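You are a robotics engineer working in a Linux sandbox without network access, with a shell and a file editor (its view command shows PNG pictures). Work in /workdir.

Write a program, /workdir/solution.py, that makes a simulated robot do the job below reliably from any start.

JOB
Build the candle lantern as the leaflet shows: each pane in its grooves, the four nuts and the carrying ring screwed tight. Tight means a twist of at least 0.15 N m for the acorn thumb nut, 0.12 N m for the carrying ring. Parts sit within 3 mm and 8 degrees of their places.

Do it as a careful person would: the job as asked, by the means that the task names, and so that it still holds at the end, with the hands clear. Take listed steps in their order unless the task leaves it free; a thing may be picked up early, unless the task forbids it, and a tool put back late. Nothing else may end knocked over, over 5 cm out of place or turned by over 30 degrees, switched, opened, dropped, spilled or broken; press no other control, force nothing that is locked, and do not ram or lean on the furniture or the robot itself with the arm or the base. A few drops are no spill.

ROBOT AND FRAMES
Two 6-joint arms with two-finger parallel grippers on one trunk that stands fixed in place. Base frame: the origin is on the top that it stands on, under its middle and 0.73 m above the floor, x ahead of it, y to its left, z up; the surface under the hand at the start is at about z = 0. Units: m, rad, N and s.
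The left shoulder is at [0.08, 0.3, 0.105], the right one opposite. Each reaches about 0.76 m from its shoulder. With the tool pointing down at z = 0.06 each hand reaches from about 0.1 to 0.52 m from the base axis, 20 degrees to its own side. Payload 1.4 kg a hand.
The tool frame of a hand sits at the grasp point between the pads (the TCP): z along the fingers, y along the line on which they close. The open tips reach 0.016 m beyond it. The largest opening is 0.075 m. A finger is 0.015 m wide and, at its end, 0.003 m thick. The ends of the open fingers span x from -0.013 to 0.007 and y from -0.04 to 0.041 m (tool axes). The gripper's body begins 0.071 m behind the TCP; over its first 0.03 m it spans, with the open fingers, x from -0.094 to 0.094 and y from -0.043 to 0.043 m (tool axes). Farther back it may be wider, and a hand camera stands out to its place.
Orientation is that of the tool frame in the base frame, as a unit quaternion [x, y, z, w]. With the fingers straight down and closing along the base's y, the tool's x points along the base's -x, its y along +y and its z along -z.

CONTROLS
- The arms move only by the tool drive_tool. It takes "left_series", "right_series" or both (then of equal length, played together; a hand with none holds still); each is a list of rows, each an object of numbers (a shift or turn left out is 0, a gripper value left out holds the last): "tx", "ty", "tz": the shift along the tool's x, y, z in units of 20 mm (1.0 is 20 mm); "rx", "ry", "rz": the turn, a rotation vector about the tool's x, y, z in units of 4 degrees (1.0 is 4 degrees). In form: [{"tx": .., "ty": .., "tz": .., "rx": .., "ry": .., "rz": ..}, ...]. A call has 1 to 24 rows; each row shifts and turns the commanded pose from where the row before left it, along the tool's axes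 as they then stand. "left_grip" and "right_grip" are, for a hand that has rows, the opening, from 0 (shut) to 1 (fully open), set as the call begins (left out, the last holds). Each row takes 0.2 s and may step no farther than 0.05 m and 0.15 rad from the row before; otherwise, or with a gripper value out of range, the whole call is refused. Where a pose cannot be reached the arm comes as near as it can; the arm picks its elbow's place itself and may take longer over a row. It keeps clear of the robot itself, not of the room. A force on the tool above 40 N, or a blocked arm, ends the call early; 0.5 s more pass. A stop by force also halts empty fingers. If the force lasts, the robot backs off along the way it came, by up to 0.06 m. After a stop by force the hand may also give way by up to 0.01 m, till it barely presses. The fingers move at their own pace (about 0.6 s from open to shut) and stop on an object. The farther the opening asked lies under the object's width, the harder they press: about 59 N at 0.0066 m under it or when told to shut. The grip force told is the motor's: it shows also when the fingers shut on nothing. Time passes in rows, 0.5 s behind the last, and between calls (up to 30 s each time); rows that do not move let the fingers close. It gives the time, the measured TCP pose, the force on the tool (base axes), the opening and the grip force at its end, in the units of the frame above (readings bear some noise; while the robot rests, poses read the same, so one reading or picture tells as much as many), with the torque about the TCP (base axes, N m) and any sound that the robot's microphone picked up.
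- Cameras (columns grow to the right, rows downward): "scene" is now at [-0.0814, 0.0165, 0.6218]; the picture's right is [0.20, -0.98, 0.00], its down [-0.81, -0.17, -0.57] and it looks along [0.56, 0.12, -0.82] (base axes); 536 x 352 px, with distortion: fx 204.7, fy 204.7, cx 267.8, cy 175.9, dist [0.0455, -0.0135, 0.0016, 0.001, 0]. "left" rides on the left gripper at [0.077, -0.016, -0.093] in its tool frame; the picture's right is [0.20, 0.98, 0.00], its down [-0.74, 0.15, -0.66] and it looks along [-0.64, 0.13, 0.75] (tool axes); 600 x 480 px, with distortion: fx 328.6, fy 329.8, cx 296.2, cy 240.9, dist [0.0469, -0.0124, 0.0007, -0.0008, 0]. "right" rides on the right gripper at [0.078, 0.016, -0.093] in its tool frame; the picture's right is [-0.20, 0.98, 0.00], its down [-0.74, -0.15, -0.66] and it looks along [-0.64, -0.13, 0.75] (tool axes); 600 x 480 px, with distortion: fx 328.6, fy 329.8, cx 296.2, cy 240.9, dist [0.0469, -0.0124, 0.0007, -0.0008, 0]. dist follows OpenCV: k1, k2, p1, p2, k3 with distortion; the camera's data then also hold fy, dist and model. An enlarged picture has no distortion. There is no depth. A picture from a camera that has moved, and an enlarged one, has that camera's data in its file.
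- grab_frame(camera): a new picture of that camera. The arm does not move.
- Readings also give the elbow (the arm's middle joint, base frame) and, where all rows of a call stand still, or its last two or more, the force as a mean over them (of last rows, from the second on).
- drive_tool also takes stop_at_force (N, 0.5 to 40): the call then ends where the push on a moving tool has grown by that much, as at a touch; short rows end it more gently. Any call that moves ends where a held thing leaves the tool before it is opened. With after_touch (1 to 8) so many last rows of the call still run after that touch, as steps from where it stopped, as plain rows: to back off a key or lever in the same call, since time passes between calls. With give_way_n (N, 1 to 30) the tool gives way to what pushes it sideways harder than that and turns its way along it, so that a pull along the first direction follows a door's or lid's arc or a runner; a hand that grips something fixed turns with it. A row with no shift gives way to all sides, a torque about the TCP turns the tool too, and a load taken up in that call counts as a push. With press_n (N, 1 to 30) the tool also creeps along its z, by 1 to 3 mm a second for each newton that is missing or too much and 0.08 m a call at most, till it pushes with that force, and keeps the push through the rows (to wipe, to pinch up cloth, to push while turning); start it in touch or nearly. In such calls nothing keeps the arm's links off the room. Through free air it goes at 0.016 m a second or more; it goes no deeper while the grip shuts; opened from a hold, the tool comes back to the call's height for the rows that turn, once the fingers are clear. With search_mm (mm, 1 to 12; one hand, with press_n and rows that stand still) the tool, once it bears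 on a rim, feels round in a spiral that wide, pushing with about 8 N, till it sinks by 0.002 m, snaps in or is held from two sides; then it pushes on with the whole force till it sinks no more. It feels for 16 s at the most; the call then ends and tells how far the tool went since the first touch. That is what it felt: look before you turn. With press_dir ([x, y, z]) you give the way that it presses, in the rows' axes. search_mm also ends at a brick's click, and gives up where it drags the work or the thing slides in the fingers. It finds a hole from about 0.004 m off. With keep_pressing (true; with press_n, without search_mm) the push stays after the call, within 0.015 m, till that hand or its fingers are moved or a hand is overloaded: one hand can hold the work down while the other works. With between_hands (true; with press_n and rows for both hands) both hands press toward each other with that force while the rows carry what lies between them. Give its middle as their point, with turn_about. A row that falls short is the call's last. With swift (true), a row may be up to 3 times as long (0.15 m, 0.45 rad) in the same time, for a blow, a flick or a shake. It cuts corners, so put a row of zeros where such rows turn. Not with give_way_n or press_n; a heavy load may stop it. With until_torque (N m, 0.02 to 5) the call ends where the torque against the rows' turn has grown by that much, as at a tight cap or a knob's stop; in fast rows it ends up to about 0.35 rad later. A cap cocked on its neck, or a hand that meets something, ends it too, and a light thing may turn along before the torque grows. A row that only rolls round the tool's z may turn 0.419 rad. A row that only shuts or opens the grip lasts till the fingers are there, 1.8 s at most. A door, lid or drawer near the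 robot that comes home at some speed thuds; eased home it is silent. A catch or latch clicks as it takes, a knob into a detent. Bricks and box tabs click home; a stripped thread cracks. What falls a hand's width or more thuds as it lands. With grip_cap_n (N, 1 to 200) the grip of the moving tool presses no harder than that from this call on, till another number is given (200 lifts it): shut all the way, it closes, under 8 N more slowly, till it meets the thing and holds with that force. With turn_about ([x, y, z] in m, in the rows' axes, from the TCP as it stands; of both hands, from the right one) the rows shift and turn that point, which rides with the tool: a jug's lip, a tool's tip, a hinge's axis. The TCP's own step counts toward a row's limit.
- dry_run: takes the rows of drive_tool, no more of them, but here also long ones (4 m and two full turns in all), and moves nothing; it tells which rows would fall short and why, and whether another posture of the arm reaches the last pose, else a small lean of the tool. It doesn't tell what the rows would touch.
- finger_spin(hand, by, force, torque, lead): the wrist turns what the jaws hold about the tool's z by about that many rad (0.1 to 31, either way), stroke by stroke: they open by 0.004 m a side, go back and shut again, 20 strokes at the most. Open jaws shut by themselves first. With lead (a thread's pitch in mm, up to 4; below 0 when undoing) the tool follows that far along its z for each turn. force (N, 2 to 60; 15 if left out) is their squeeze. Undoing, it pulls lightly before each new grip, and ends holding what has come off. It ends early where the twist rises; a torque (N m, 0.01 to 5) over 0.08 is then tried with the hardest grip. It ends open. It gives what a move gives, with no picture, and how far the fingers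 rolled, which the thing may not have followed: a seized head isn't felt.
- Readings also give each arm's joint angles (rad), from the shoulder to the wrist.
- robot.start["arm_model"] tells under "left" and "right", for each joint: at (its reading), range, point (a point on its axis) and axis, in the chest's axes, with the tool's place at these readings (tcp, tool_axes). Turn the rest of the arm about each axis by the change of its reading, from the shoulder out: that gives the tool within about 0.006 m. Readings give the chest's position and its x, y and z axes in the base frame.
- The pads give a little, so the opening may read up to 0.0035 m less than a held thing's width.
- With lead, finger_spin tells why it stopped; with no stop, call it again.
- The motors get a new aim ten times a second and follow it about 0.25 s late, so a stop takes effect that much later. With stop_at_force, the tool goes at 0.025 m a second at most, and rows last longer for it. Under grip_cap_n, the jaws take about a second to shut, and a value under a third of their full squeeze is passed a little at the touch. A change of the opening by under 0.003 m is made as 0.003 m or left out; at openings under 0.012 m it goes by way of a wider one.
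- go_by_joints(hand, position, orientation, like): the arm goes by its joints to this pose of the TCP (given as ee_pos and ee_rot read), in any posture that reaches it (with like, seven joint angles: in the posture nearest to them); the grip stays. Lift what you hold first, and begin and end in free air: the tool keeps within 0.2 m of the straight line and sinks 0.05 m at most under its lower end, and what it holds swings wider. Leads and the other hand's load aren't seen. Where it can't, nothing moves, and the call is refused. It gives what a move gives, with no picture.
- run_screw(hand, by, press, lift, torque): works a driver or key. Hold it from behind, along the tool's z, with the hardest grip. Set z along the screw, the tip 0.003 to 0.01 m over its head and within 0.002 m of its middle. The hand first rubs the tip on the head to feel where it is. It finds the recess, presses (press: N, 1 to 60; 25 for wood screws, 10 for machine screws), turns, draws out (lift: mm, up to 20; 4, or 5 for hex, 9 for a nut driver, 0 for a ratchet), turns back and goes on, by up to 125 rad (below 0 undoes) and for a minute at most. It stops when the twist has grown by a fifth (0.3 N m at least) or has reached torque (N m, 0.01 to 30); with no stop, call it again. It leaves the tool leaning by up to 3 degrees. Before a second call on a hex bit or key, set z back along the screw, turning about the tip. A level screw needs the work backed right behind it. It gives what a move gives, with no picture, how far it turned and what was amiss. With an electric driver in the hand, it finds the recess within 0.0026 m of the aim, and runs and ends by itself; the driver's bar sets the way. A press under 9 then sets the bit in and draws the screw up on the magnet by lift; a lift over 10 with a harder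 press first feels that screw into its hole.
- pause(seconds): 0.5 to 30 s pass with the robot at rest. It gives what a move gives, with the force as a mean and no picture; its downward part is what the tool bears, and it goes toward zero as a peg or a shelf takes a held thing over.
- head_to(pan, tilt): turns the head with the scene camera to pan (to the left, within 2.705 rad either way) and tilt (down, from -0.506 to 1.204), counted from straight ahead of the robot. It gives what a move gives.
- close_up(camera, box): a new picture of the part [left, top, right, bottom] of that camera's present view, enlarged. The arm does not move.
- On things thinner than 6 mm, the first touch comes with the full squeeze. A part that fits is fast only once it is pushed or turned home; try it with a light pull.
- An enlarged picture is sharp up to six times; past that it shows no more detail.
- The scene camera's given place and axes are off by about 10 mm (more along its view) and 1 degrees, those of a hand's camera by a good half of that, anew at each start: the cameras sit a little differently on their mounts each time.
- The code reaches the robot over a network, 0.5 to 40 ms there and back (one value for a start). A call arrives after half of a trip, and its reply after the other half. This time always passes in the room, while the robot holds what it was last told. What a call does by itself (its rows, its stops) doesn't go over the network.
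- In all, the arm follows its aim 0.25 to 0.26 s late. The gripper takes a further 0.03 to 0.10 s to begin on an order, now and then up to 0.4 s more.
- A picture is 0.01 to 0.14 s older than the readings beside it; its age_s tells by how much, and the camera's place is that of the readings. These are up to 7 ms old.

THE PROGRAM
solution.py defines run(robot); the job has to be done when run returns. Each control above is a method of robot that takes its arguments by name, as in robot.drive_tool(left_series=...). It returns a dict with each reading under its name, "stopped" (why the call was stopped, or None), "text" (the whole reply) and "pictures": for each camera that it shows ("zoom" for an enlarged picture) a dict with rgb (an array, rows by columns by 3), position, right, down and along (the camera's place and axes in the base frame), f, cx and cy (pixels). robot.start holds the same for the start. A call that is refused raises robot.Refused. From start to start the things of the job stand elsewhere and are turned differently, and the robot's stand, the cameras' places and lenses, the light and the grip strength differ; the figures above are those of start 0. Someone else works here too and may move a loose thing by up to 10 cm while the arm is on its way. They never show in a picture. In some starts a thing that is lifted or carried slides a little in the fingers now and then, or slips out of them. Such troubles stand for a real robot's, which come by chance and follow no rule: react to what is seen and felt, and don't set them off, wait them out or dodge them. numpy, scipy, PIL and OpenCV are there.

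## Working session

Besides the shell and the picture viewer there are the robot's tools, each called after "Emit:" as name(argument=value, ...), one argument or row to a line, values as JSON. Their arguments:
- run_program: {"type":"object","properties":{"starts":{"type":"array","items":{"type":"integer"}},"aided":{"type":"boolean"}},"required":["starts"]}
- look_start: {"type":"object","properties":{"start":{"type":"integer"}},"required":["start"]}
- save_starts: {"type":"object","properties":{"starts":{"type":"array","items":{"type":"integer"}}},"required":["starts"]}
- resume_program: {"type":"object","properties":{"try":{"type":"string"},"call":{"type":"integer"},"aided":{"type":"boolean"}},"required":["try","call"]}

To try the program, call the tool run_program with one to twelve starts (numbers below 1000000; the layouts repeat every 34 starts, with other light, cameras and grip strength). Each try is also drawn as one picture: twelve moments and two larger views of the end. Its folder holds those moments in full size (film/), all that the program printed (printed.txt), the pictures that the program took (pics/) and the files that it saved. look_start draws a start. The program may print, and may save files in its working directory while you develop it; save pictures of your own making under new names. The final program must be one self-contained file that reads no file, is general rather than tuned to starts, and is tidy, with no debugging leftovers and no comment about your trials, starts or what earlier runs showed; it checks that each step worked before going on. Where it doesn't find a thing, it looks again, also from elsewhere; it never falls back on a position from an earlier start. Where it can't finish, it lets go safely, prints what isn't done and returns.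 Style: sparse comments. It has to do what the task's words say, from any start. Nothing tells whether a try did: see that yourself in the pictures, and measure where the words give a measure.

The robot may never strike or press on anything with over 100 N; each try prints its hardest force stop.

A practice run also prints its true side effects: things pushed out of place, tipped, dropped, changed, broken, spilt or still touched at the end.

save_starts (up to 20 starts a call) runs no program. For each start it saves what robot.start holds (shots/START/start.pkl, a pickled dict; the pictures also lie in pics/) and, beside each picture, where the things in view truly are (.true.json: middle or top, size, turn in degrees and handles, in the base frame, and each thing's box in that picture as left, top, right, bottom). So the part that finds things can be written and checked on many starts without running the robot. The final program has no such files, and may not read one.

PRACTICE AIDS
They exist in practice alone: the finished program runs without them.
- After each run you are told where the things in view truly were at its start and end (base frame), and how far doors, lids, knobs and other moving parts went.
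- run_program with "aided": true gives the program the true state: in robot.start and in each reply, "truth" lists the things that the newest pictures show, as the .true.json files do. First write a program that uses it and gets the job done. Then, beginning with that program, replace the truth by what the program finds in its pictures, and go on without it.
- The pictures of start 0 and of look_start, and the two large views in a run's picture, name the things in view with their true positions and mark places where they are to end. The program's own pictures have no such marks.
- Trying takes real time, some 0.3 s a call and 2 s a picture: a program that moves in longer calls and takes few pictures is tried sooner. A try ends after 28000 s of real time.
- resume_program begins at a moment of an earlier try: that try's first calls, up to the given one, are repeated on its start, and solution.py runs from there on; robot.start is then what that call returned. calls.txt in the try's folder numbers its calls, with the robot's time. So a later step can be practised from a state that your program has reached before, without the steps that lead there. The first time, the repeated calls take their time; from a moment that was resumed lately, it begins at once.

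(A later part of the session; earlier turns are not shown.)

```bash
cd /workdir; cat src/10_geom.py src/20_shapes.py
```

```text
"""Builds the candle lantern: socket, candle, posts, panes, roof, nuts, ring.

Every part has a shape model whose outline is fitted to the pictures. The arms
are calibrated against the lantern base, and each part is lined up by sight
before it is lowered into its place.
"""
import itertools
import os

os.environ.setdefault("OMP_NUM_THREADS", "1")
os.environ.setdefault("OPENBLAS_NUM_THREADS", "1")

import cv2
import numpy as np
from scipy.spatial import ConvexHull
from scipy.spatial.transform import Rotation

cv2.setNumThreads(1)
PI = np.pi
DEG = PI / 180
MM = 0.001
X, Y, Z = 0, 1, 2


class Trouble(Exception):
    """A step did not work out."""


# ---------------------------------------------------------------- geometry

def turn(axis, angle):
    angle = np.asarray(angle, float)
    T = np.zeros(angle.shape + (4, 4))
    i, j = (axis + 1) % 3, (axis + 2) % 3
    T[..., axis, axis] = T[..., 3, 3] = 1
    T[..., i, i] = T[..., j, j] = np.cos(angle)
    T[..., j, i] = np.sin(angle)
    T[..., i, j] = -T[..., j, i]
    return T


def shift(x=0.0, y=0.0, z=0.0):
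    v = np.stack(np.broadcast_arrays(x, y, z), -1)
    T = np.tile(np.eye(4), v.shape[:-1] + (1, 1))
    T[..., :3, 3] = v
    return T


def inv(T):
    out = np.zeros_like(T)
    out[..., :3, :3] = np.swapaxes(T[..., :3, :3], -1, -2)
    out[..., :3, 3:] = -out[..., :3, :3] @ T[..., :3, 3:]
    out[..., 3, 3] = 1
    return out


def apply(T, points):
    return np.asarray(points) @ np.swapaxes(T[..., :3, :3], -1, -2) + (T[..., None, :3, 3] if T.ndim > 2 else T[:3, 3])


def from_twist(x):
    x = np.asarray(x, float)
    T = shift(x[..., 0], x[..., 1], x[..., 2])
    T[..., :3, :3] = Rotation.from_rotvec(x[..., 3:]).as_matrix()
    return T


def to_twist(T):
    return np.concatenate([T[..., :3, 3], Rotation.from_matrix(T[..., :3, :3]).as_rotvec()], -1)


def between(A, B, t):
    """Poses on the straight way from A to B."""
    return A @ from_twist(np.multiply.outer(t, to_twist(inv(A) @ B)))


def flat(x, y, yaw=0.0, z=0.0):
    return shift(x, y, z) @ turn(Z, yaw)


def yaw_of(T):
    return np.arctan2(T[..., 1, 0], T[..., 0, 0])


def lean_of(T):
    return np.arccos(np.clip(T[..., 2, 2], -1, 1))


def wrap(angle, period=2 * PI):
    return (angle + period / 2) % period - period / 2


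def norm(v):
    return np.sqrt(np.sum(np.square(v), -1))


def unit(v):
    return v / (norm(v)[..., None] + 1e-12)


def grid(*axes):
    return [a.ravel() for a in np.meshgrid(*axes, indexing="ij")]


def degrees(first, last, step):
    return np.arange(first, last + step / 2, step) * DEG


def spread(x, y, z, rx, ry, rz):
    """Standard deviations of a pose, given in mm and degrees."""
    return np.array([x * MM, y * MM, z * MM, rx * DEG, ry * DEG, rz * DEG])


def tool(heading, tilt):
    """Fingers tilted from straight down toward the heading, closing level."""
    return turn(Z, heading) @ turn(Y, PI - np.asarray(tilt))


class Frame:
    def __init__(self, name, T=None, parent=None, shape=None):
        self.name, self.parent, self.shape = name, parent, shape
        self.T = np.eye(4) if T is None else T

    @property
    def pose(self):
        return self.T if self.parent is None else self.parent.pose @ self.T

    def put(self, pose):
        self.T = pose if self.parent is None else inv(self.parent.pose) @ pose

    def attach(self, parent):
        pose = self.pose
        self.parent = parent
        self.put(pose)

    def under(self, frame):
        return self is frame or (self.parent is not None and self.parent.under(frame))
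# ------------------------------------------------------------------ shapes

NOTHING, DARK, BRASS, COPPER, STEEL, SILVER, WAX, AMBER, WOOD = range(9)
MAX_PLANES = 14

ROD_AT, ROD_TOP, FLOOR, RIM = 0.0522, 0.157, 0.018, 0.0228
POST_HALF, POST_LENGTH = 0.01, 0.125
PANE_HALF, PANE_HEIGHT = 0.0465, 0.123
ROOF_PLATE, ROOF_CAP, STUD_TOP = 0.0025, 0.0605, 0.073
CUP_FLOOR, CUP_TOP, PEG_TOP = 0.02, 0.036, 0.028
HOOP_AT, HOOP_RADIUS, HOOP_HALF = 0.036, 0.021, 0.004
RACK_SLOT = 0.006
CORNERS = [flat(0, 0, k * PI / 2) @ shift(-ROD_AT, -ROD_AT) for k in range(4)]
SIDES = [flat(0, 0, k * PI / 2) @ shift(0, -ROD_AT) for k in range(4)]


class Shape:
    """Convex solids, the edges that can form their outline, and surface points."""

    def __init__(self, spacing=0.004):
        self.spacing = spacing
        self.edges = np.zeros((0, 13))
        self.cones = []
        self.planes = np.zeros((0, MAX_PLANES, 4))
        self.stuff = np.zeros(0, int)
        self.corners = np.zeros((0, 3))
        self.cloud = np.zeros((0, 3))

    def solid(self, corners, stuff, outline=True, cloud=True):
        corners = np.asarray(corners, float)
        hull = ConvexHull(corners)
        planes = hull.equations[np.unique(hull.equations.round(5) + 0.0, axis=0, return_index=True)[1]]
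        self.planes = np.r_[self.planes, [planes[np.arange(MAX_PLANES) % len(planes)]]]
        self.stuff = np.r_[self.stuff, stuff]
        self.corners = np.r_[self.corners, corners]
        for i, j in zip(*np.nonzero(hull.neighbors > np.arange(len(hull.simplices))[:, None])):
            n1, n2 = hull.equations[i, :3], hull.equations[hull.neighbors[i, j], :3]
            if outline and n1 @ n2 < 0.999:
                self.line(*corners[np.delete(hull.simplices[i], j)], n1, n2, stuff)
        for a, b, c in corners[hull.simplices] if cloud else ():
            a, b, c = min(((a, b, c), (b, c, a), (c, a, b)), key=lambda p: -norm(p[1] - p[2]))
            s, t = grid(*(np.linspace(0, 1, int(norm(p - a) / 0.011) + 2) for p in (b, c)))
            self.cloud = np.r_[self.cloud, (a + np.outer(s, b - a) + np.outer(t, c - a))[s + t < 1.001]]
        self.cloud = np.unique(self.cloud.round(4), axis=0)
        return self

    def box(self, xs, ys, zs, stuff, **options):
        return self.solid(list(itertools.product(xs, ys, zs)), stuff, **options)

    def line(self, a, b, n1, n2, stuff):
        count = max(2, int(norm(b - a) / self.spacing))
        t = (np.arange(count) + 0.5) / count
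        rest = np.tile(np.r_[unit(b - a), n1, n2, stuff], (count, 1))
        self.edges = np.r_[self.edges, np.c_[a + np.outer(t, b - a), rest]]

    def lathe(self, profile, stuff, T=np.eye(4), outline=True, hollow=False):
        """A turned body; the profile is (radius, height) in mm, with the material on its left."""
        p = np.array(profile, float) * MM
        step = np.diff(p, axis=0)
        normal = unit(np.c_[step[:, 1], -step[:, 0]])

        def circle(r, z, count):
            a = 2 * PI * np.arange(count) / count
            return np.c_[r * np.cos(a), r * np.sin(a), np.full(count, z)]

        for (r0, z0), (r1, z1), n in zip(p, p[1:], normal):
            if z1 > z0 and not hollow:
                self.solid(apply(T, np.r_[circle(r0, z0, 12), circle(r1, z1, 12)]), stuff, False, False)
            if z1 > z0 and outline:
                self.cones.append((T, r0, z0, r1, z1, n, stuff))
            for t in np.linspace(0, 1, int(np.hypot(r1 - r0, z1 - z0) / 0.008) + 2)[1:]:
                r = r0 + t * (r1 - r0)
                self.cloud = np.r_[self.cloud, apply(T, circle(r, z0 + t * (z1 - z0), int(r * 700) + 3))]
        for (r, z), n1, n2 in zip(p[1:], normal, normal[1:]):
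            if outline and n1[0] * n2[1] - n1[1] * n2[0] > 0:
                count = max(12, int(2 * PI * r / self.spacing))
                parts = [np.cross([0, 0, 1], circle(1, 0, count)), circle(*n1, count), circle(*n2, count)]
                rows = [apply(T, circle(r, z, count))] + [v @ T[:3, :3].T for v in parts] + [np.full(count, stuff)]
                self.edges = np.r_[self.edges, np.column_stack(rows)]
        return self

    def outline(self, eye):
        """Rows of point, tangent, outward direction and material, as seen from the eye."""
        e = self.edges
        facing = [np.sum((eye - e[:, :3]) * e[:, k:k + 3], 1) > 0 for k in (6, 9)]
        e = e[facing[0] != facing[1]]
        rows = [np.c_[e[:, :6], e[:, 6:9] + e[:, 9:12], e[:, 12]]]
        for T, r0, z0, r1, z1, n, stuff in self.cones:
            x, y, z = T[:3, :3].T @ (eye - T[:3, 3])
            cosine = (n[0] * r0 + n[1] * (z0 - z)) / (n[0] * np.hypot(x, y) + 1e-9)
            count = int(np.hypot(r1 - r0, z1 - z0) / self.spacing + 0.6)
            if abs(cosine) < 1 and count:
                t = np.tile((np.arange(count) + 0.5) / count, 2)
                a = np.arctan2(y, x) + np.repeat([-1, 1], count) * np.arccos(cosine)
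                r, c, s, one = r0 + t * (r1 - r0), np.cos(a), np.sin(a), np.ones(2 * count)
                along = unit(np.c_[(r1 - r0) * c, (r1 - r0) * s, (z1 - z0) * one])
                out = np.c_[n[0] * c, n[0] * s, n[1] * one]
                point = apply(T, np.c_[r * c, r * s, z0 + t * (z1 - z0)])
                rows.append(np.c_[point, along @ T[:3, :3].T, out @ T[:3, :3].T, stuff * one])
        return np.vstack(rows)


def base_shape():
    s = Shape(0.005).box((-0.066, 0.066), (-0.066, 0.066), (0.0108, RIM), DARK)
    s.lathe([(4, 18), (4, 26), (2.8, 28), (0, 28)], DARK, outline=False)
    for T in CORNERS:
        s.spacing = 0.008
        s.lathe([(2.8, 18), (2.8, 144)], STEEL, T)
        s.spacing = 0.002
        s.lathe([(2.8, 144), (2.8, 155.8), (1.8, 157), (0, 157)], SILVER, T)
    return s


def roof_shape():
    s = Shape().box((-0.066, 0.066), (-0.066, 0.066), (0, ROOF_PLATE), COPPER)
    s.lathe([(49, 2.5), (17.2, 36), (17.2, 57.5), (20, 57.5), (20, 60.5), (0, 60.5)], COPPER)
    s.spacing = 0.002
    return s.lathe([(2.8, 60.5), (2.8, 72), (1.8, 73), (0, 73)], SILVER)


def ring_shape():
    s = Shape(0.002).lathe([(0, 0), (13, 0), (13, 12), (7, 18), (0, 18)], DARK)
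    hoop = shift(z=HOOP_AT) @ turn(X, PI / 2)
    s.lathe([(18, -4), (21, -4), (21, 4), (15.5, 4), (15.5, -4), (18, -4)], DARK, hoop, hollow=True)
    for k in range(8):
        corners = [(r * np.cos(a), r * np.sin(a), z) for r in (0.016, 0.021) for a in (k * PI / 4, (k + 1) * PI / 4)
                   for z in (-HOOP_HALF, HOOP_HALF)]
        s.solid(apply(hoop, corners), DARK, False, False)
    return s


def finger_shape(side):
    """The pad lies at y = 0. Levels give z, the x of the slanted edge and the thickness."""
    levels = np.array([(16, -5, 3), (0, -19, 6), (-30, -45, 14), (-55, -90, 28), (-71, -95, 28)]) * MM
    s = Shape(0.002)
    for pair in zip(levels, levels[1:]):
        corners = [(x, side * y, z) for z, back, thick in pair for x in (back, 0.006) for y in (0, thick)]
        s.solid(corners, DARK, outline=pair[1][0] > -0.04)
    return s


def hand_shape(side):
    s = Shape().box((-0.094, 0.007), (-0.043, 0.043), (-0.09, -0.071), DARK, outline=False)
    s.box((-0.094, -0.07), (-0.02, 0.02), (-0.11, -0.09), DARK, outline=False)
    return s.lathe([(30, -196), (30, -90)], DARK, shift(-0.044), outline=False)


def camera_shape(side):
    def cube(centre, half):
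        return [np.add(centre, d) for d in itertools.product((-half, half), repeat=3)]

    s = Shape().solid(cube((0.083, -0.017 * side, -0.104), 0.016), DARK, outline=False)
    return s.solid(cube((-0.02, 0, -0.118), 0.005) + cube((0.07, -0.015 * side, -0.108), 0.005), DARK, outline=False)


SHAPES = {
    "base": base_shape(),
    "socket": Shape(0.002).lathe([(0, 0), (13.1, 0), (13.1, 7), (9, 9), (9, 16), (27.2, 16), (27.2, 19), (21.4, 19),
                                  (21.4, 36), (0, 36)], BRASS),
    "candle": Shape(0.003).lathe([(0, 0), (16.7, 0), (17.6, 1), (17.6, 63), (16.7, 64), (0, 64)], WAX)
    .lathe([(1, 64), (1, 72)], DARK, outline=False),
    "post": Shape(0.003).box((-POST_HALF, POST_HALF), (-POST_HALF, POST_HALF), (0, POST_LENGTH), DARK),
    "pane": Shape().box((-PANE_HALF, PANE_HALF), (-0.0015, 0.0015), (0, PANE_HEIGHT), AMBER),
    "rack": Shape(0.006).box((-0.06, 0.06), (-0.085, 0.085), (0, 0.03), WOOD),
    "roof": roof_shape(),
    "nut": Shape(0.0012).lathe([(0, 0), (9.05, 0), (9.05, 5), (11.05, 7), (11.05, 19.3), (6.1, 26), (2.5, 28.7),
                                (0, 29)], BRASS),
    "ring": ring_shape(),
}
```

```bash
cd /workdir; cat src/30_vision.py; cat dev/util.py dev/f1.py; cat k2.py
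```

```text
# ------------------------------------------------------------------ vision

# Which way brightness and warmth change when leaving a material for the background.
CONTRAST = np.zeros((9, 3))
CONTRAST[DARK] = 1, 0, 0
CONTRAST[[BRASS, COPPER, AMBER]] = 0, -1, 0
CONTRAST[[STEEL, SILVER]] = 0, 1, 0


class View:
    """A picture and the frame of the camera that took it."""

    def __init__(self, picture, frame):
        self.frame, self.rgb = frame, picture["rgb"]
        self.size = np.array(self.rgb.shape[1::-1])
        self.f = np.array([picture["f"], picture.get("fy", picture["f"])])
        self.centre = np.array([picture["cx"], picture["cy"]])
        self.dist = np.array(picture.get("dist", np.zeros(5)), float)
        self.told = shift(*picture["position"])
        axes = np.column_stack([picture[k] for k in ("right", "down", "along")])
        self.told[:3, :3] = Rotation.from_matrix(axes).as_matrix()
        r, g, b = np.moveaxis(cv2.GaussianBlur(self.rgb.astype(np.float32), (0, 0), 0.7), 2, 0)
        light = (r + g + b) / 3
        self.tones = np.dstack([32 * np.sqrt(light + 8) - 90, 150 * (r - b) / (light + 30),
                                75 * (r + b - 2 * g) / (light + 30)])

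    def pixel(self, local):
        p = local[..., :2] / np.maximum(local[..., 2:], 1e-3)
        k1, k2, p1, p2, _ = self.dist
        x, y = p[..., 0], p[..., 1]
        r2 = np.minimum(x * x + y * y, 3)
        scale = 1 + k1 * r2 + k2 * r2 * r2
        return np.stack([x * scale + 2 * p1 * x * y + p2 * (r2 + 2 * x * x),
                         y * scale + 2 * p2 * x * y + p1 * (r2 + 2 * y * y)], -1) * self.f + self.centre

    def project(self, points):
        return self.pixel(apply(inv(self.frame.pose), points))

    def inside(self, uv, border=3):
        return np.all((uv > border) & (uv < self.size - 1 - border), -1)

    def on_level(self, uv, z):
        """Where the rays through these pixels meet the height z."""
        matrix = np.array([[self.f[0], 0, self.centre[0]], [0, self.f[1], self.centre[1]], [0, 0, 1]])
        p = cv2.undistortPoints(np.asarray(uv, float).reshape(-1, 1, 2), matrix, self.dist)[:, 0]
        T = self.frame.pose
        ray = np.c_[p, np.ones(len(p))] @ T[:3, :3].T
        return T[:3, 3] + ray * ((z - T[2, 3]) / np.minimum(ray[:, 2], -1e-3))[:, None]

    def sample(self, uv, image=None):
        image = self.tones if image is None else image
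        rows = uv.reshape(-1, uv.shape[-2], 2).astype(np.float32)
        parts = [cv2.remap(image, rows[k:k + 30000], None, cv2.INTER_LINEAR, borderMode=cv2.BORDER_REPLICATE)
                 for k in range(0, len(rows), 30000)]
        return np.concatenate(parts).reshape(uv.shape[:-1] + image.shape[2:])


class Solids:
    """The convex solids of some frames, for casting rays."""

    def __init__(self, frames, wider=()):
        planes, stuff = [np.zeros((0, MAX_PLANES, 4))], [np.zeros(0, int)]
        for f in frames:
            planes.append(f.shape.planes @ inv(f.pose) - [0, 0, 0, 0.0015 * (f in wider)])
            stuff.append(f.shape.stuff)
        self.planes, self.stuff = np.concatenate(planes).astype(np.float32), np.concatenate(stuff)
        self.planes, self.stuff = self.planes[self.stuff != AMBER], self.stuff[self.stuff != AMBER]

    def cast(self, eye, points):
        """Distance to the first solid on each ray through the points, and its material."""
        if not len(self.planes) or not len(points):
            return np.full(len(points), np.inf), np.zeros(len(points), int)
        planes = self.planes.transpose(1, 0, 2)
        height = (planes[..., :3] @ eye.astype(np.float32) + planes[..., 3])[..., None]
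        slope = planes[..., :3] @ unit(points - eye).T.astype(np.float32)
        slope[slope == 0] = 1e-9
        t = -height / slope
        enter, leave = np.where(slope < 0, t, -1).max(0), np.where(slope > 0, t, 9).min(0)
        enter = np.where((enter < leave) & (enter > 0.02), enter, np.inf)
        first = enter.min(0)
        return first, np.where(np.isfinite(first), self.stuff[enter.argmin(0)], NOTHING)


def visible_outline(body, eye, solids, margin=0.0012):
    """The body's outline rows that nothing hides, with the contrast that each should show."""
    T = body.pose
    rows = body.shape.outline(apply(inv(T), eye))
    points = apply(T, rows[:, :3])
    across = unit(np.cross(rows[:, 3:6] @ T[:3, :3].T, points - eye))
    across *= np.sign(np.sum(across * (rows[:, 6:9] @ T[:3, :3].T), 1))[:, None]
    depth, stuff = norm(points - eye), rows[:, 9].astype(int)
    inner, front = solids.cast(eye, points - 0.3 * margin * across)
    outer, behind = solids.cast(eye, points + margin * across)
    free = ((inner > depth - 0.001) | ((front == stuff) & (inner > depth - 0.012))) & (outer > depth - 0.001)
    contrast = np.where((behind == DARK)[:, None], [-1, 0, 0], CONTRAST[stuff])
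    contrast[(behind > DARK) & (stuff != DARK)] = 0
    keep = free & (behind != stuff)
    return rows[keep], contrast[keep]


class Trace:
    """The outline of one body in one view, and where the picture shows it."""

    def __init__(self, view, body, solids):
        self.view, self.body = view, body
        self.rows, self.contrast = visible_outline(body, view.frame.pose[:3, 3], solids)
        self.project()
        keep = view.inside(self.uv, 4) & (self.depth > 0.03)
        self.rows, self.contrast = self.rows[keep], self.contrast[keep]
        self.project()

    def project(self):
        view, T = self.view, self.body.pose
        self.points = apply(T, self.rows[:, :3])
        camera = view.frame.pose
        local = apply(inv(camera), self.points)
        R = camera[:3, :3].T @ T[:3, :3]
        self.uv, self.depth = view.pixel(local), local[:, 2]
        self.along = unit(view.pixel(local + 1e-4 * self.rows[:, 3:6] @ R.T) - self.uv)
        self.across = self.along[:, ::-1] * [-1, 1]
        outward = view.pixel(local + 1e-4 * self.rows[:, 6:9] @ R.T) - self.uv
        self.across *= np.where(np.sum(self.across * outward, 1) < 0, -1, 1)[:, None]
        n = self.across * view.f / np.maximum(local[:, 2:], 1e-3)
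        self.slope = np.c_[n, -np.sum(n * local[:, :2], 1) / np.maximum(self.depth, 1e-3)] @ camera[:3, :3].T
        self.sigma = np.hypot(0.4, 0.12 * MM * norm(self.slope))

    def jacobian(self, frames):
        """Pixels across the outline for each twist of each frame."""
        blocks = []
        for f in frames:
            T = f.pose
            a = self.slope @ T[:3, :3] * (self.body.under(f) - self.view.frame.under(f))
            blocks.append(np.c_[a, np.cross(apply(inv(T), self.points), a)])
        return np.hstack(blocks)

    def strength(self, offsets):
        """Edge strength from 0 to 1 at these evenly spaced offsets across the outline."""
        step = offsets[..., 1:2] - offsets[..., :1]
        reach = np.maximum(0.9, step)[..., None] * self.across[:, None]
        uv = self.uv[:, None] + offsets[..., None] * self.across[:, None]
        side = (1 + self.sigma)[:, None, None] * self.along[:, None]
        change = sum(self.view.sample(uv + k * side + reach) - self.view.sample(uv + k * side - reach)
                     for k in (-1, 0, 1)) / 3
        size = norm(change) * np.where(np.sum(change * self.contrast[:, None], 2) < 0, 0.2, 1)
        return size ** 2 / (size ** 2 + 14 ** 2), size

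    def match(self, middle, width):
        """Finds the nearest strong edge within width sigmas of the middle."""
        t = np.linspace(-1, 1, 2 * int(2.5 * width) + 3)
        offsets = np.reshape(middle, (-1, 1)) + (width + 1) * self.sigma[:, None] * t
        sure, size = self.strength(offsets)
        peak = (size[:, 1:-1] >= size[:, :-2]) & (size[:, 1:-1] > size[:, 2:])
        k = np.argmax(peak * size[:, 1:-1] * np.exp(-1.2 * t[1:-1] ** 2), 1)
        i = np.arange(len(k))
        a, b, c = (size[i, k + j] for j in range(3))
        fine = np.clip(0.5 * (a - c) / np.minimum(a - 2 * b + c, -1e-6), -0.5, 0.5)
        offset = offsets[i, k + 1] + fine * (offsets[:, 1] - offsets[:, 0])
        self.found = self.uv + offset[:, None] * self.across
        self.sure = sure[i, k + 1] * peak[i, k]

    def miss(self):
        return np.sum((self.found - self.uv) * self.across, 1) / self.sigma

    def weight(self, width):
        share = min(1, 30 / max(1, self.sure.sum()))
        return share * self.sure / (1 + (self.miss() / width) ** 2) ** 2

    def agreement(self):
        return (self.sure > 0.3) & (abs(self.miss()) < 2.5)


def rough_offsets(traces, frames, sigmas):
    """Searches the uncertain poses for the one whose outline lies best on the picture's edges."""
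    J = np.vstack([t.jacobian(frames) for t in traces]) * sigmas
    U, S, _ = np.linalg.svd(J, full_matrices=False)
    modes = (U * S)[:, :6]
    reach = min(3 * np.percentile(norm(modes), 80) + 3, 150)
    offsets = np.linspace(-reach, reach, int(min(2 * reach, 100)) + 1)
    step = offsets[1] - offsets[0]
    table = np.vstack([t.strength(np.tile(offsets, (len(t.uv), 1)))[0] for t in traces]).astype(np.float32)
    table -= 0.7 * cv2.blur(table, (15, 1))
    rng = np.random.default_rng(0)
    use = rng.permutation(len(table))[:160]
    best, scale = np.zeros((1, modes.shape[1])), 1.1
    for count, keep in ((900, 10), (60, 6), (70, 4), (70, 2), (90, 1)):
        x = (best[:, None] + scale * rng.normal(size=(len(best), count, modes.shape[1]))).reshape(-1, modes.shape[1])
        x = np.r_[best, x]
        blur = max(0.6, 0.2 * scale * np.median(norm(modes)) / step)
        smooth = np.pad(cv2.GaussianBlur(table[use], (0, 1), blur), ((0, 0), (1, 1)))
        index = np.clip(np.rint((x @ modes[use].T + reach) / step) + 1, 0, len(offsets) + 1).astype(int)
        score = smooth[np.arange(len(use)), index].mean(1)
        score -= 0.012 * abs(score.max()) * np.sum(x * x, 1)
        best, scale = x[np.argsort(-score)[:keep]], scale * 0.42
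    return np.split(modes @ best[0], np.cumsum([len(t.uv) for t in traces])[:-1])


class Fit:
    """Moves the free frames so that the bodies' outlines match the views.

    groups: lists of bodies that are searched for together; free: {frame: standard deviations}.
    """

    def __init__(self, views, groups, free, others=(), search=True):
        self.frames = list(free)
        self.sigmas = np.concatenate([free[f] for f in self.frames])
        self.before = [f.T for f in self.frames]
        bodies = [b for g in groups for b in g]
        blockers = [f for f in others if f not in bodies]
        self.x = np.zeros(len(self.sigmas))
        self.covariance = np.diag(self.sigmas ** 2)
        for round_, width in enumerate((4, 4, 3, 2.5, 2.5)):
            if round_ in (0, 2):
                solids = Solids(bodies + blockers, blockers)
                self.traces = [t for t in (Trace(v, b, solids) for v in views for b in bodies) if len(t.uv) > 3]
            middles = {}
            if search and round_ == 0:
                for view, group in itertools.product(views, groups):
                    some = [t for t in self.traces if t.view is view and t.body in group]
                    if sum(len(t.uv) for t in some) > 12:
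                        middles.update(zip(some, rough_offsets(some, self.frames, self.sigmas)))
            for t in self.traces:
                t.match(middles.get(t, 0), width)
            for tolerance in (30, 8, 3) if middles else (width, 2):
                self.solve(tolerance)

    def solve(self, tolerance):
        A, b = np.eye(len(self.x)), -self.x
        for t in self.traces:
            J = t.jacobian(self.frames) * self.sigmas / t.sigma[:, None]
            weighted = J.T * t.weight(tolerance)
            A, b = A + weighted @ J, b + weighted @ t.miss()
        self.x = self.x + np.linalg.solve(A, b)
        self.covariance = np.linalg.inv(A) * np.outer(self.sigmas, self.sigmas)
        for f, T, twist in zip(self.frames, self.before, (self.x * self.sigmas).reshape(-1, 6)):
            f.T = T @ from_twist(twist)
        for t in self.traces:
            t.project()

    def undo(self):
        for f, T in zip(self.frames, self.before):
            f.T = T

    def quality(self, *bodies, view=None):
        """The share of the expected outline that the pictures show."""
        hits = [t.agreement() for t in self.traces if t.body in bodies and view in (None, t.view)]
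        return sum(h.sum() for h in hits) / (sum(map(len, hits)) + 4)

    def information(self, view, *bodies):
        """What the view tells about the pose of its camera relative to the bodies."""
        A = np.zeros((6, 6))
        for t in self.traces:
            if t.view is view and t.body in bodies:
                J = t.jacobian([view.frame]) / t.sigma[:, None]
                A += J.T * t.weight(2) @ J
        return A
import sys; sys.path.insert(0,'/workdir')
from lib import *
import pickle
from PIL import Image
np.set_printoptions(precision=2,suppress=True,linewidth=200)
def overlay(fit,view,sc=1,crop=False,gamma=0.7):
    im=cv2.resize((255*(view.rgb/255)**gamma).astype(np.uint8),None,fx=sc,fy=sc,interpolation=cv2.INTER_CUBIC)
    U=[]
    for t in fit.traces:
        if t.view is view:
            U.append(t.uv)
            for p,a in zip(t.uv,t.agreement()): cv2.circle(im,tuple(np.round(((p+0.5)*sc-0.5)*4).astype(int)),4,(0,255,0) if a else (255,0,0),-1,cv2.LINE_AA,2)
    if crop and U:
        U=np.vstack(U)*sc;a=np.maximum(U.min(0)-25,0).astype(int);b=(U.max(0)+25).astype(int);im=im[a[1]:b[1],a[0]:b[0]]
    return im
def montage(ims,cols,f='/tmp/a.png'):
    w=max(i.shape[1] for i in ims);h=max(i.shape[0] for i in ims);W=np.zeros((h*((len(ims)+cols-1)//cols),w*cols,3),np.uint8)
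    for k,i in enumerate(ims): W[k//cols*h:k//cols*h+i.shape[0],k%cols*w:k%cols*w+i.shape[1]]=i
    Image.fromarray(W).save(f)
def mmdeg(x): return np.r_[x[:3]*1000,x[3:]/DEG]
def readpose(r,side):
    T=shift(*r[side+'_ee_pos']);T[:3,:3]=Rotation.from_quat(r[side+'_ee_rot']).as_matrix();return T
from util import *
import time
LOG,st=pickle.load(open('/workdir/runs/008_start6/log.pkl','rb'))
ims=[]
for side in('left','right'):
    v0=View(st['pictures'][side],None);cam=Frame('cam',inv(readpose(st,side))@v0.told)
    for l in [l for l in LOG if l['tag']=='fing' and l['cam']==side][:5]:
        v=View(l['pic'],cam);F=[Frame('f',shift(0,s*l['gap']/2),None,finger_shape(s)) for s in(1,-1)]
        t0=time.time();f=Fit([v],[F],{cam:spread(4,4,6,.6,.6,.6)});print(side,l['gap'],f.quality(*F),mmdeg(f.x*f.sigmas),time.time()-t0);ims.append(overlay(f,v,2.5,True));f.undo()
montage([ims[0],ims[2],ims[5],ims[8]],2)
import numpy as np
def rot(ax,a):
    a=np.asarray(a,float);c,s=np.cos(a),np.sin(a);R=np.zeros(a.shape+(3,3));i,j=(ax+1)%3,(ax+2)%3
    R[...,ax,ax]=1;R[...,i,i]=c;R[...,j,j]=c;R[...,i,j]=-s;R[...,j,i]=s;return R
def tool(az,t): return rot(2,az)@rot(1,np.pi-np.asarray(t))
def lim(sg): return np.array([[-3.019,2.583] if sg>0 else [-2.583,3.019],[-1.536,2.059],[.035,3.054],[-1.536,1.536],[-1.536,1.536],[-2.059,2.059]])
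def ik(sg,p,R):
    W=p-R@np.array([.044,0,.166])-[.06,.3*sg,.105]
    q1=np.arctan2(W[...,1],W[...,0]);M=rot(2,-q1)@R
    ph=np.arctan2(M[...,0,2],M[...,2,2]);ph=np.where(ph<-1,ph+2*np.pi,ph);q5=-np.arcsin(np.clip(M[...,1,2],-1,1));q6=np.arctan2(M[...,1,0],M[...,1,1])
    u=np.hypot(W[...,0],W[...,1])-.02-.074*np.sin(ph);h=W[...,2]-.074*np.cos(ph)
    a,b,b0=.264,np.hypot(.06,.245),np.arctan2(.06,.245)
    c=(u*u+h*h-a*a-b*b)/(2*a*b);e=np.arccos(np.clip(c,-1,1));q2=np.arctan2(u,h)-np.arctan2(b*np.sin(e),a+b*np.cos(e));q3=e+b0
    q=np.stack([q1,q2,q3,ph-q2-q3,q5,q6],-1);L=lim(sg)
    m=np.minimum(np.minimum(q-L[:,0],L[:,1]-q).min(-1),np.where(c<1,e-.3,-1))
    return q,m
```

View /tmp/a.png

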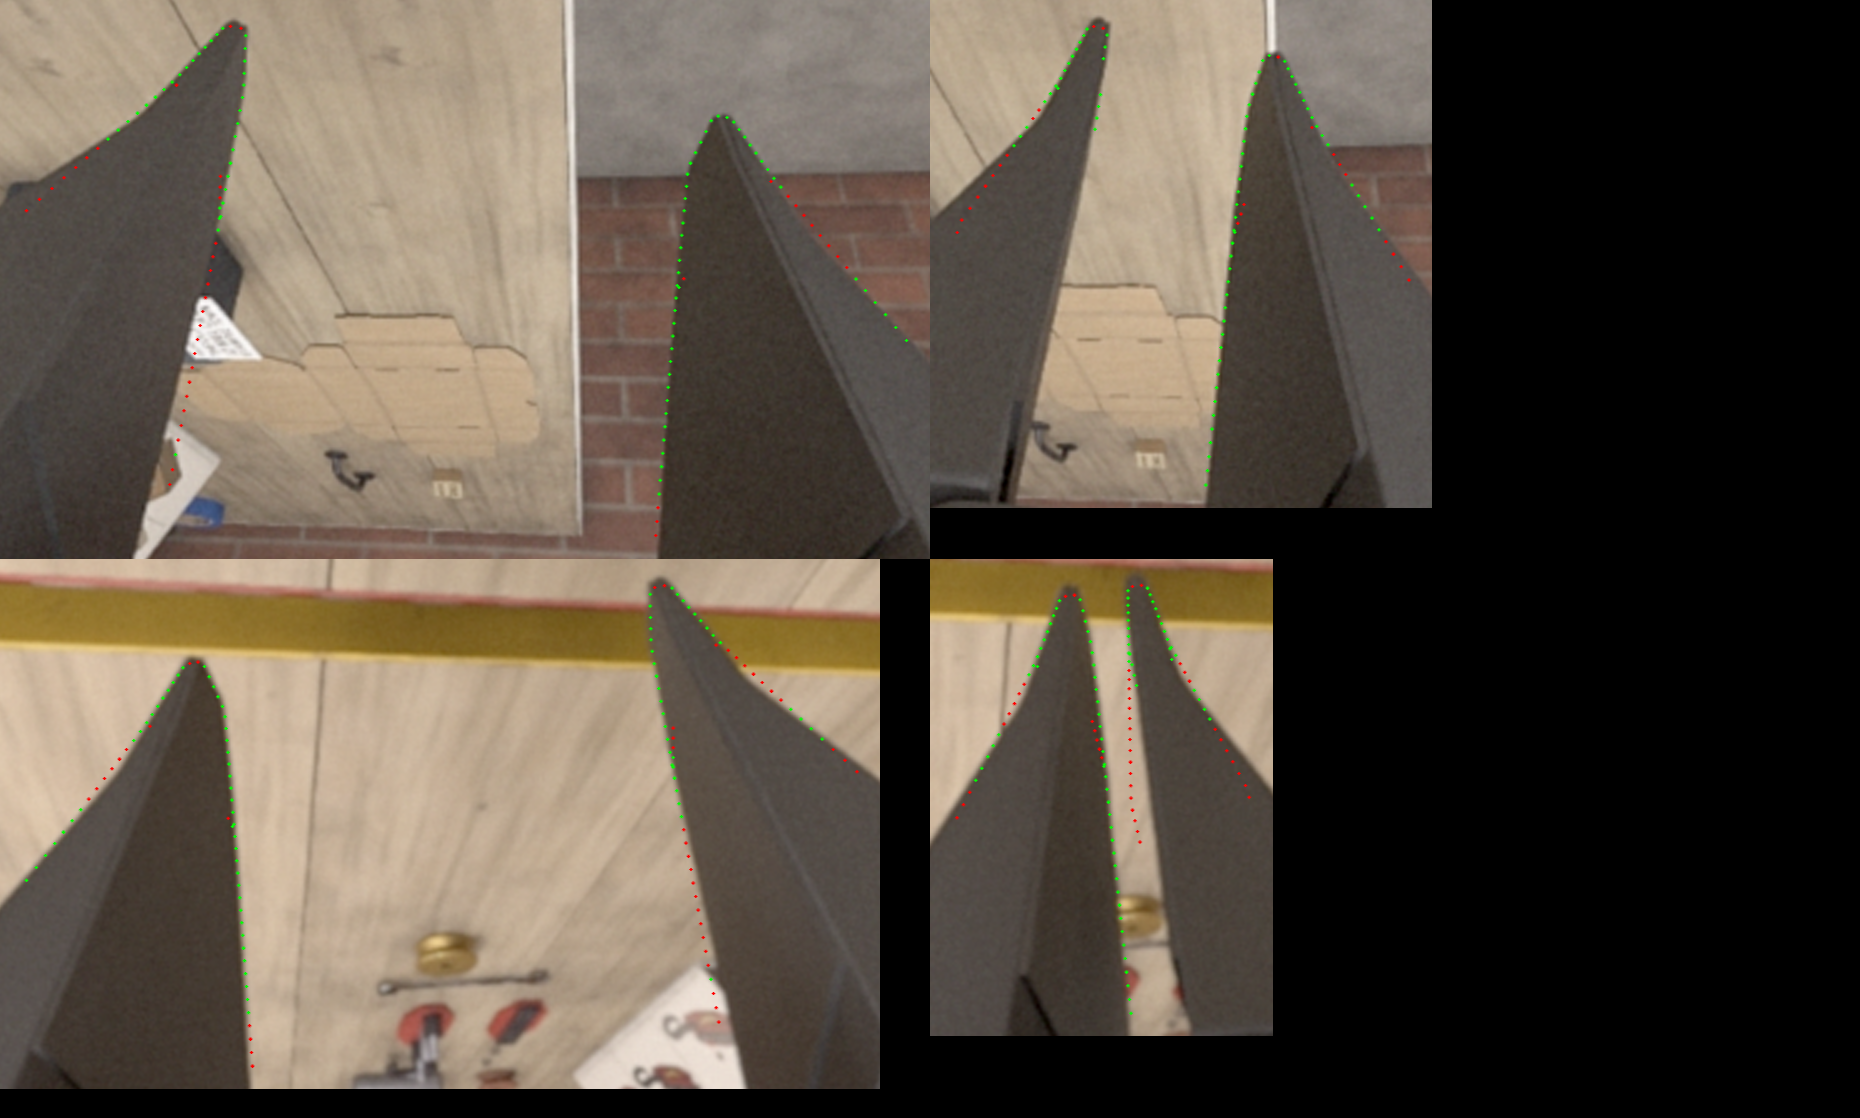

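```bash
cd /workdir; cat x0.py; cat a3.py | head -70; cat tools/m.py
```

```text
import numpy as np, time, pickle, os
from scipy.spatial.transform import Rotation as Rot
IDX=[0,1,3,4,5,6]
def rodr(a,t):
    K=np.array([[0,-a[2],a[1]],[a[2],0,-a[0]],[-a[1],a[0],0]])
    return np.eye(3)+np.sin(t)*K+(1-np.cos(t))*K@K
class Kin:
    def __init__(s,st,side):
        m=st['arm_model'][side]; c=np.array(st['chest position'])
        s.q0=np.array(m['at'])[IDX]; s.lim=np.array(m['range'])[IDX]
        s.pt=np.array(m['point'])[IDX]+c; s.ax=np.array(m['axis'])[IDX]; s.ax/=np.linalg.norm(s.ax,axis=1)[:,None]
        s.p0=np.array(m['tcp'])+c; s.R0=Rot.from_matrix(np.array(m['tool_axes']).T).as_matrix()
    def fk(s,q,full=False):
        R=np.eye(3);t=np.zeros(3);P=[];A=[]
        for i in range(6):
            P.append(R@s.pt[i]+t);A.append(R@s.ax[i])
            Ri=rodr(s.ax[i],q[i]-s.q0[i]); t=t+R@(s.pt[i]-Ri@s.pt[i]); R=R@Ri
        p=R@s.p0+t; Rt=R@s.R0
        return (p,Rt,np.array(P),np.array(A)) if full else (p,Rt)
    def ik(s,p,R,q=None,it=60,clip=True):
        q=s.q0.copy() if q is None else q.copy()
        for k in range(it):
            pp,RR,P,A=s.fk(q,True)
            e=np.r_[p-pp,0.2*Rot.from_matrix(R@RR.T).as_rotvec()]
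            if np.linalg.norm(e)<1e-5: break
            J=np.vstack([np.cross(A,pp-P).T,0.2*A.T])
            d=np.linalg.solve(J.T@J+1e-5*np.eye(6),J.T@e); d*=min(1,0.4/np.abs(d).max())
            q=q+d
            if clip: q=np.clip(q,s.lim[:,0],s.lim[:,1])
        return q,np.linalg.norm(e)
DOWN=np.diag([-1.,1,-1])
def Rz(a): return rodr([0,0,1],a)
def Ry(a): return rodr([0,1,0],a)
def Rx(a): return rodr([1,0,0],a)
class Arm:
    def __init__(s,robot,side):
        s.r=robot; s.side=side; s.K=Kin(robot.start,side); s.read(robot.start); s.cp,s.cR=s.p.copy(),s.R.copy()
    def read(s,r):
        s.p=np.array(r[s.side+'_ee_pos']); s.R=Rot.from_quat(r[s.side+'_ee_rot']).as_matrix(); s.q=np.array(r[s.side+'_joint angles'])[IDX]; s.last=r
        s.p_,s.R_=s.K.fk(s.q)
    def rows(s,poses):
        out=[]
        for p,R in poses:
            d=s.cR.T@(p-s.cp)/0.02; w=np.degrees(Rot.from_matrix(s.cR.T@R).as_rotvec())/4
            out.append(dict(zip(('tx','ty','tz','rx','ry','rz'),map(float,np.r_[d,w])))); s.cp,s.cR=p,R
        return out
    def play(s,poses,**kw):
        rows=s.rows(poses)
        if 'grip' in kw: kw[s.side+'_grip']=kw.pop('grip')
        for i in range(0,len(rows),24):
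            r=s.r.drive_tool(**{s.side+'_series':rows[i:i+24]},**kw); s.read(r)
            if r['stopped'] or 'out of reach' in r['text']: print('!!',r['stopped'],[l for l in r['text'].split('\n') if 'reach' in l])
        return r
    def joint(s,p,R,**kw):
        q0,_=s.K.ik(s.cp,s.cR,s.q); q1,e=s.K.ik(np.array(p),R,q0,it=200)
        if e>1e-4: print('unreachable',p,e); return None
        n=1
        while True:
            P=[s.K.fk(q0+(q1-q0)*k/n) for k in range(n+1)]
            if all(np.linalg.norm(a[0]-b[0])<0.04 and Rot.from_matrix(a[1].T@b[1]).magnitude()<0.13 for a,b in zip(P,P[1:])): break
            n+=1
        return s.play(P[1:]+[P[-1]],**kw)
def tool(az,tilt,roll=0):
    return Rz(np.radians(az))@Ry(-np.radians(tilt))@DOWN@Rz(np.radians(roll))
CAM={'left':np.array([0.077,-0.016,-0.093]),'right':np.array([0.078,0.016,-0.093])}
LOG=[]
def snap(robot,A,cam=None,box=None,tag=''):
    cam=cam or A.side
    r=robot.grab_frame(camera=cam) if box is None else robot.close_up(camera=cam,box=[int(b) for b in box])
    p=list(r['pictures'].values())[0]
    LOG.append(dict(cam=cam,pic=p,q=A.q.copy(),p=A.p.copy(),R=A.R.copy(),cp=A.cp.copy(),cR=A.cR.copy(),f=A.last[A.side+'_ft_force'],tag=tag,truth=r.get('truth'),gap=A.last[A.side+'_finger_gap']))
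    return p
def lookpose(side,target,dist,R,up=16):
    sg=1 if side=='left' else -1
    al=np.array([-0.64,0.13*sg,0.75]); dn=np.array([-0.74,0.15*sg,-0.66])
    d=al*np.cos(np.radians(up))-dn*np.sin(np.radians(up)); d/=np.linalg.norm(d)
    return np.array(target)-R@(CAM[side]+d*dist)
def proj(p,X):
    d=np.asarray(X)-p['position']; z=d@p['along']
    return np.array([p['cx']+p['f']*(d@p['right'])/z,p['cy']+p['f']*(d@p['down'])/z])
from v0 import *
from PIL import Image
from scipy.optimize import least_squares
def calib(d,side):
    out,st=pickle.load(open(d+'/poses.pkl','rb'))
    K=Kin(st,side);D=[o for o in out if o['cam']==side and o['tag']=='cal' and o['Q']>0.6]
    def pred(x,q,Tread):
        p0,R0=K.fk(q);p,R=K.fk(q+x[:6]);return tw(np.r_[x[12:15],0,0,0])@T_(R,p)@inv(T_(R0,p0))@Tread@tw(x[6:12])
    def res(x):
        r=[]
        for o in D:
            e=inv(pred(x,o['q'],o['Tread']))@o['Ttrue'];lev=np.array([0,0,0.2]);r.append(np.r_[1000*(ap(e,lev)-lev),3*np.degrees(Rot.from_matrix(e[:3,:3]).as_rotvec())])
        return np.r_[np.ravel(r),x[:6]*10,x[6:9]*100,x[9:12]*50,x[12:15]*3000]
    x=least_squares(res,np.zeros(15),loss='soft_l1').x
    return (lambda q,T:pred(x,q,T)),K,x
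def rect(v,T,xy,w,z0,z1,ppm):
    d=np.array(xy)-T[:2,3];d/=np.linalg.norm(d);e=np.array([d[1],-d[0],0])
    a,z=np.meshgrid(np.arange(-w,w,1/ppm),np.arange(z1,z0,-1/ppm))
    X=np.r_[xy,0]+a[...,None]*e/1000+z[...,None]*np.array([0,0,.001])
    im=v.at(v.pix(ap(inv(T),X)),v.rgb).copy();im=(255*(im/255)**0.7).astype(np.uint8);o=im.copy()
    for k in range(-w//5*5,w,5): cv2.line(o,(int((k+w)*ppm),0),(int((k+w)*ppm),2000),(0,255,255) if k%10==0 else (0,0,255),1)
    for k in range(z0//5*5,z1,5): cv2.line(o,(0,int((z1-k)*ppm)),(2000,int((z1-k)*ppm)),(0,255,255) if k%10==0 else (0,0,255),1)
    im=(im*0.7+o*0.3).astype(np.uint8)
    for k in range(z0//10*10,z1,10): cv2.putText(im,str(k),(2,int((z1-k)*ppm)-2),0,0.4,(255,255,0),1)
    return im
if __name__=='__main__':
    LOG,st=pickle.load(open('runs/007_start6/log.pkl','rb'));P={s:calib('runs/006_start6',s)[0] for s in('left','right')}
    ims=[]
    for tag,xy,w,z0,z1,ppm in(('nutz',[.308,.108],20,-6,34,12),('socketz',[.232,.043],34,-10,45,8),('candlez',[.107,.062],30,-10,70,6),('roofz',[.476,-.038],55,-5,80,6),('basez',[.28,-.115],25,5,45,10),('ringz',[.125,-.078],30,-8,68,7)):
        l=[l for l in LOG if l['tag']==tag][0];v=View(l['pic']);T=P[l['cam']](l['q'],v.T)
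        if tag=='ringz':
            r=[t for l2 in LOG for t in (l2['truth'] or []) if 'ring' in t['name']];print(r[:1]); xy=r[0]['centre'][:2] if r else xy
        im=rect(v,T,xy,w,z0,z1,ppm);print(tag,T[:3,3],im.shape);Image.fromarray(im).save(f'/tmp/r{len(ims)}.png');ims.append(im)
#!/usr/bin/env python3
# montage: m.py out cols scale files...
import sys
from PIL import Image, ImageDraw
out,cols,sc=sys.argv[1],int(sys.argv[2]),float(sys.argv[3])
fs=sys.argv[4:]
ims=[Image.open(f).convert('RGB') for f in fs]
ims=[i.resize((int(i.width*sc),int(i.height*sc)),Image.LANCZOS) for i in ims]
w=max(i.width for i in ims);h=max(i.height for i in ims)
rows=(len(ims)+cols-1)//cols
W=Image.new('RGB',(w*cols,h*rows))
d=ImageDraw.Draw(W)
for k,i in enumerate(ims):
    W.paste(i,((k%cols)*w,(k//cols)*h)); d.text(((k%cols)*w+3,(k//cols)*h+2),fs[k].split('/')[-1][:-4],fill=(0,255,255))
W.save(out)
```

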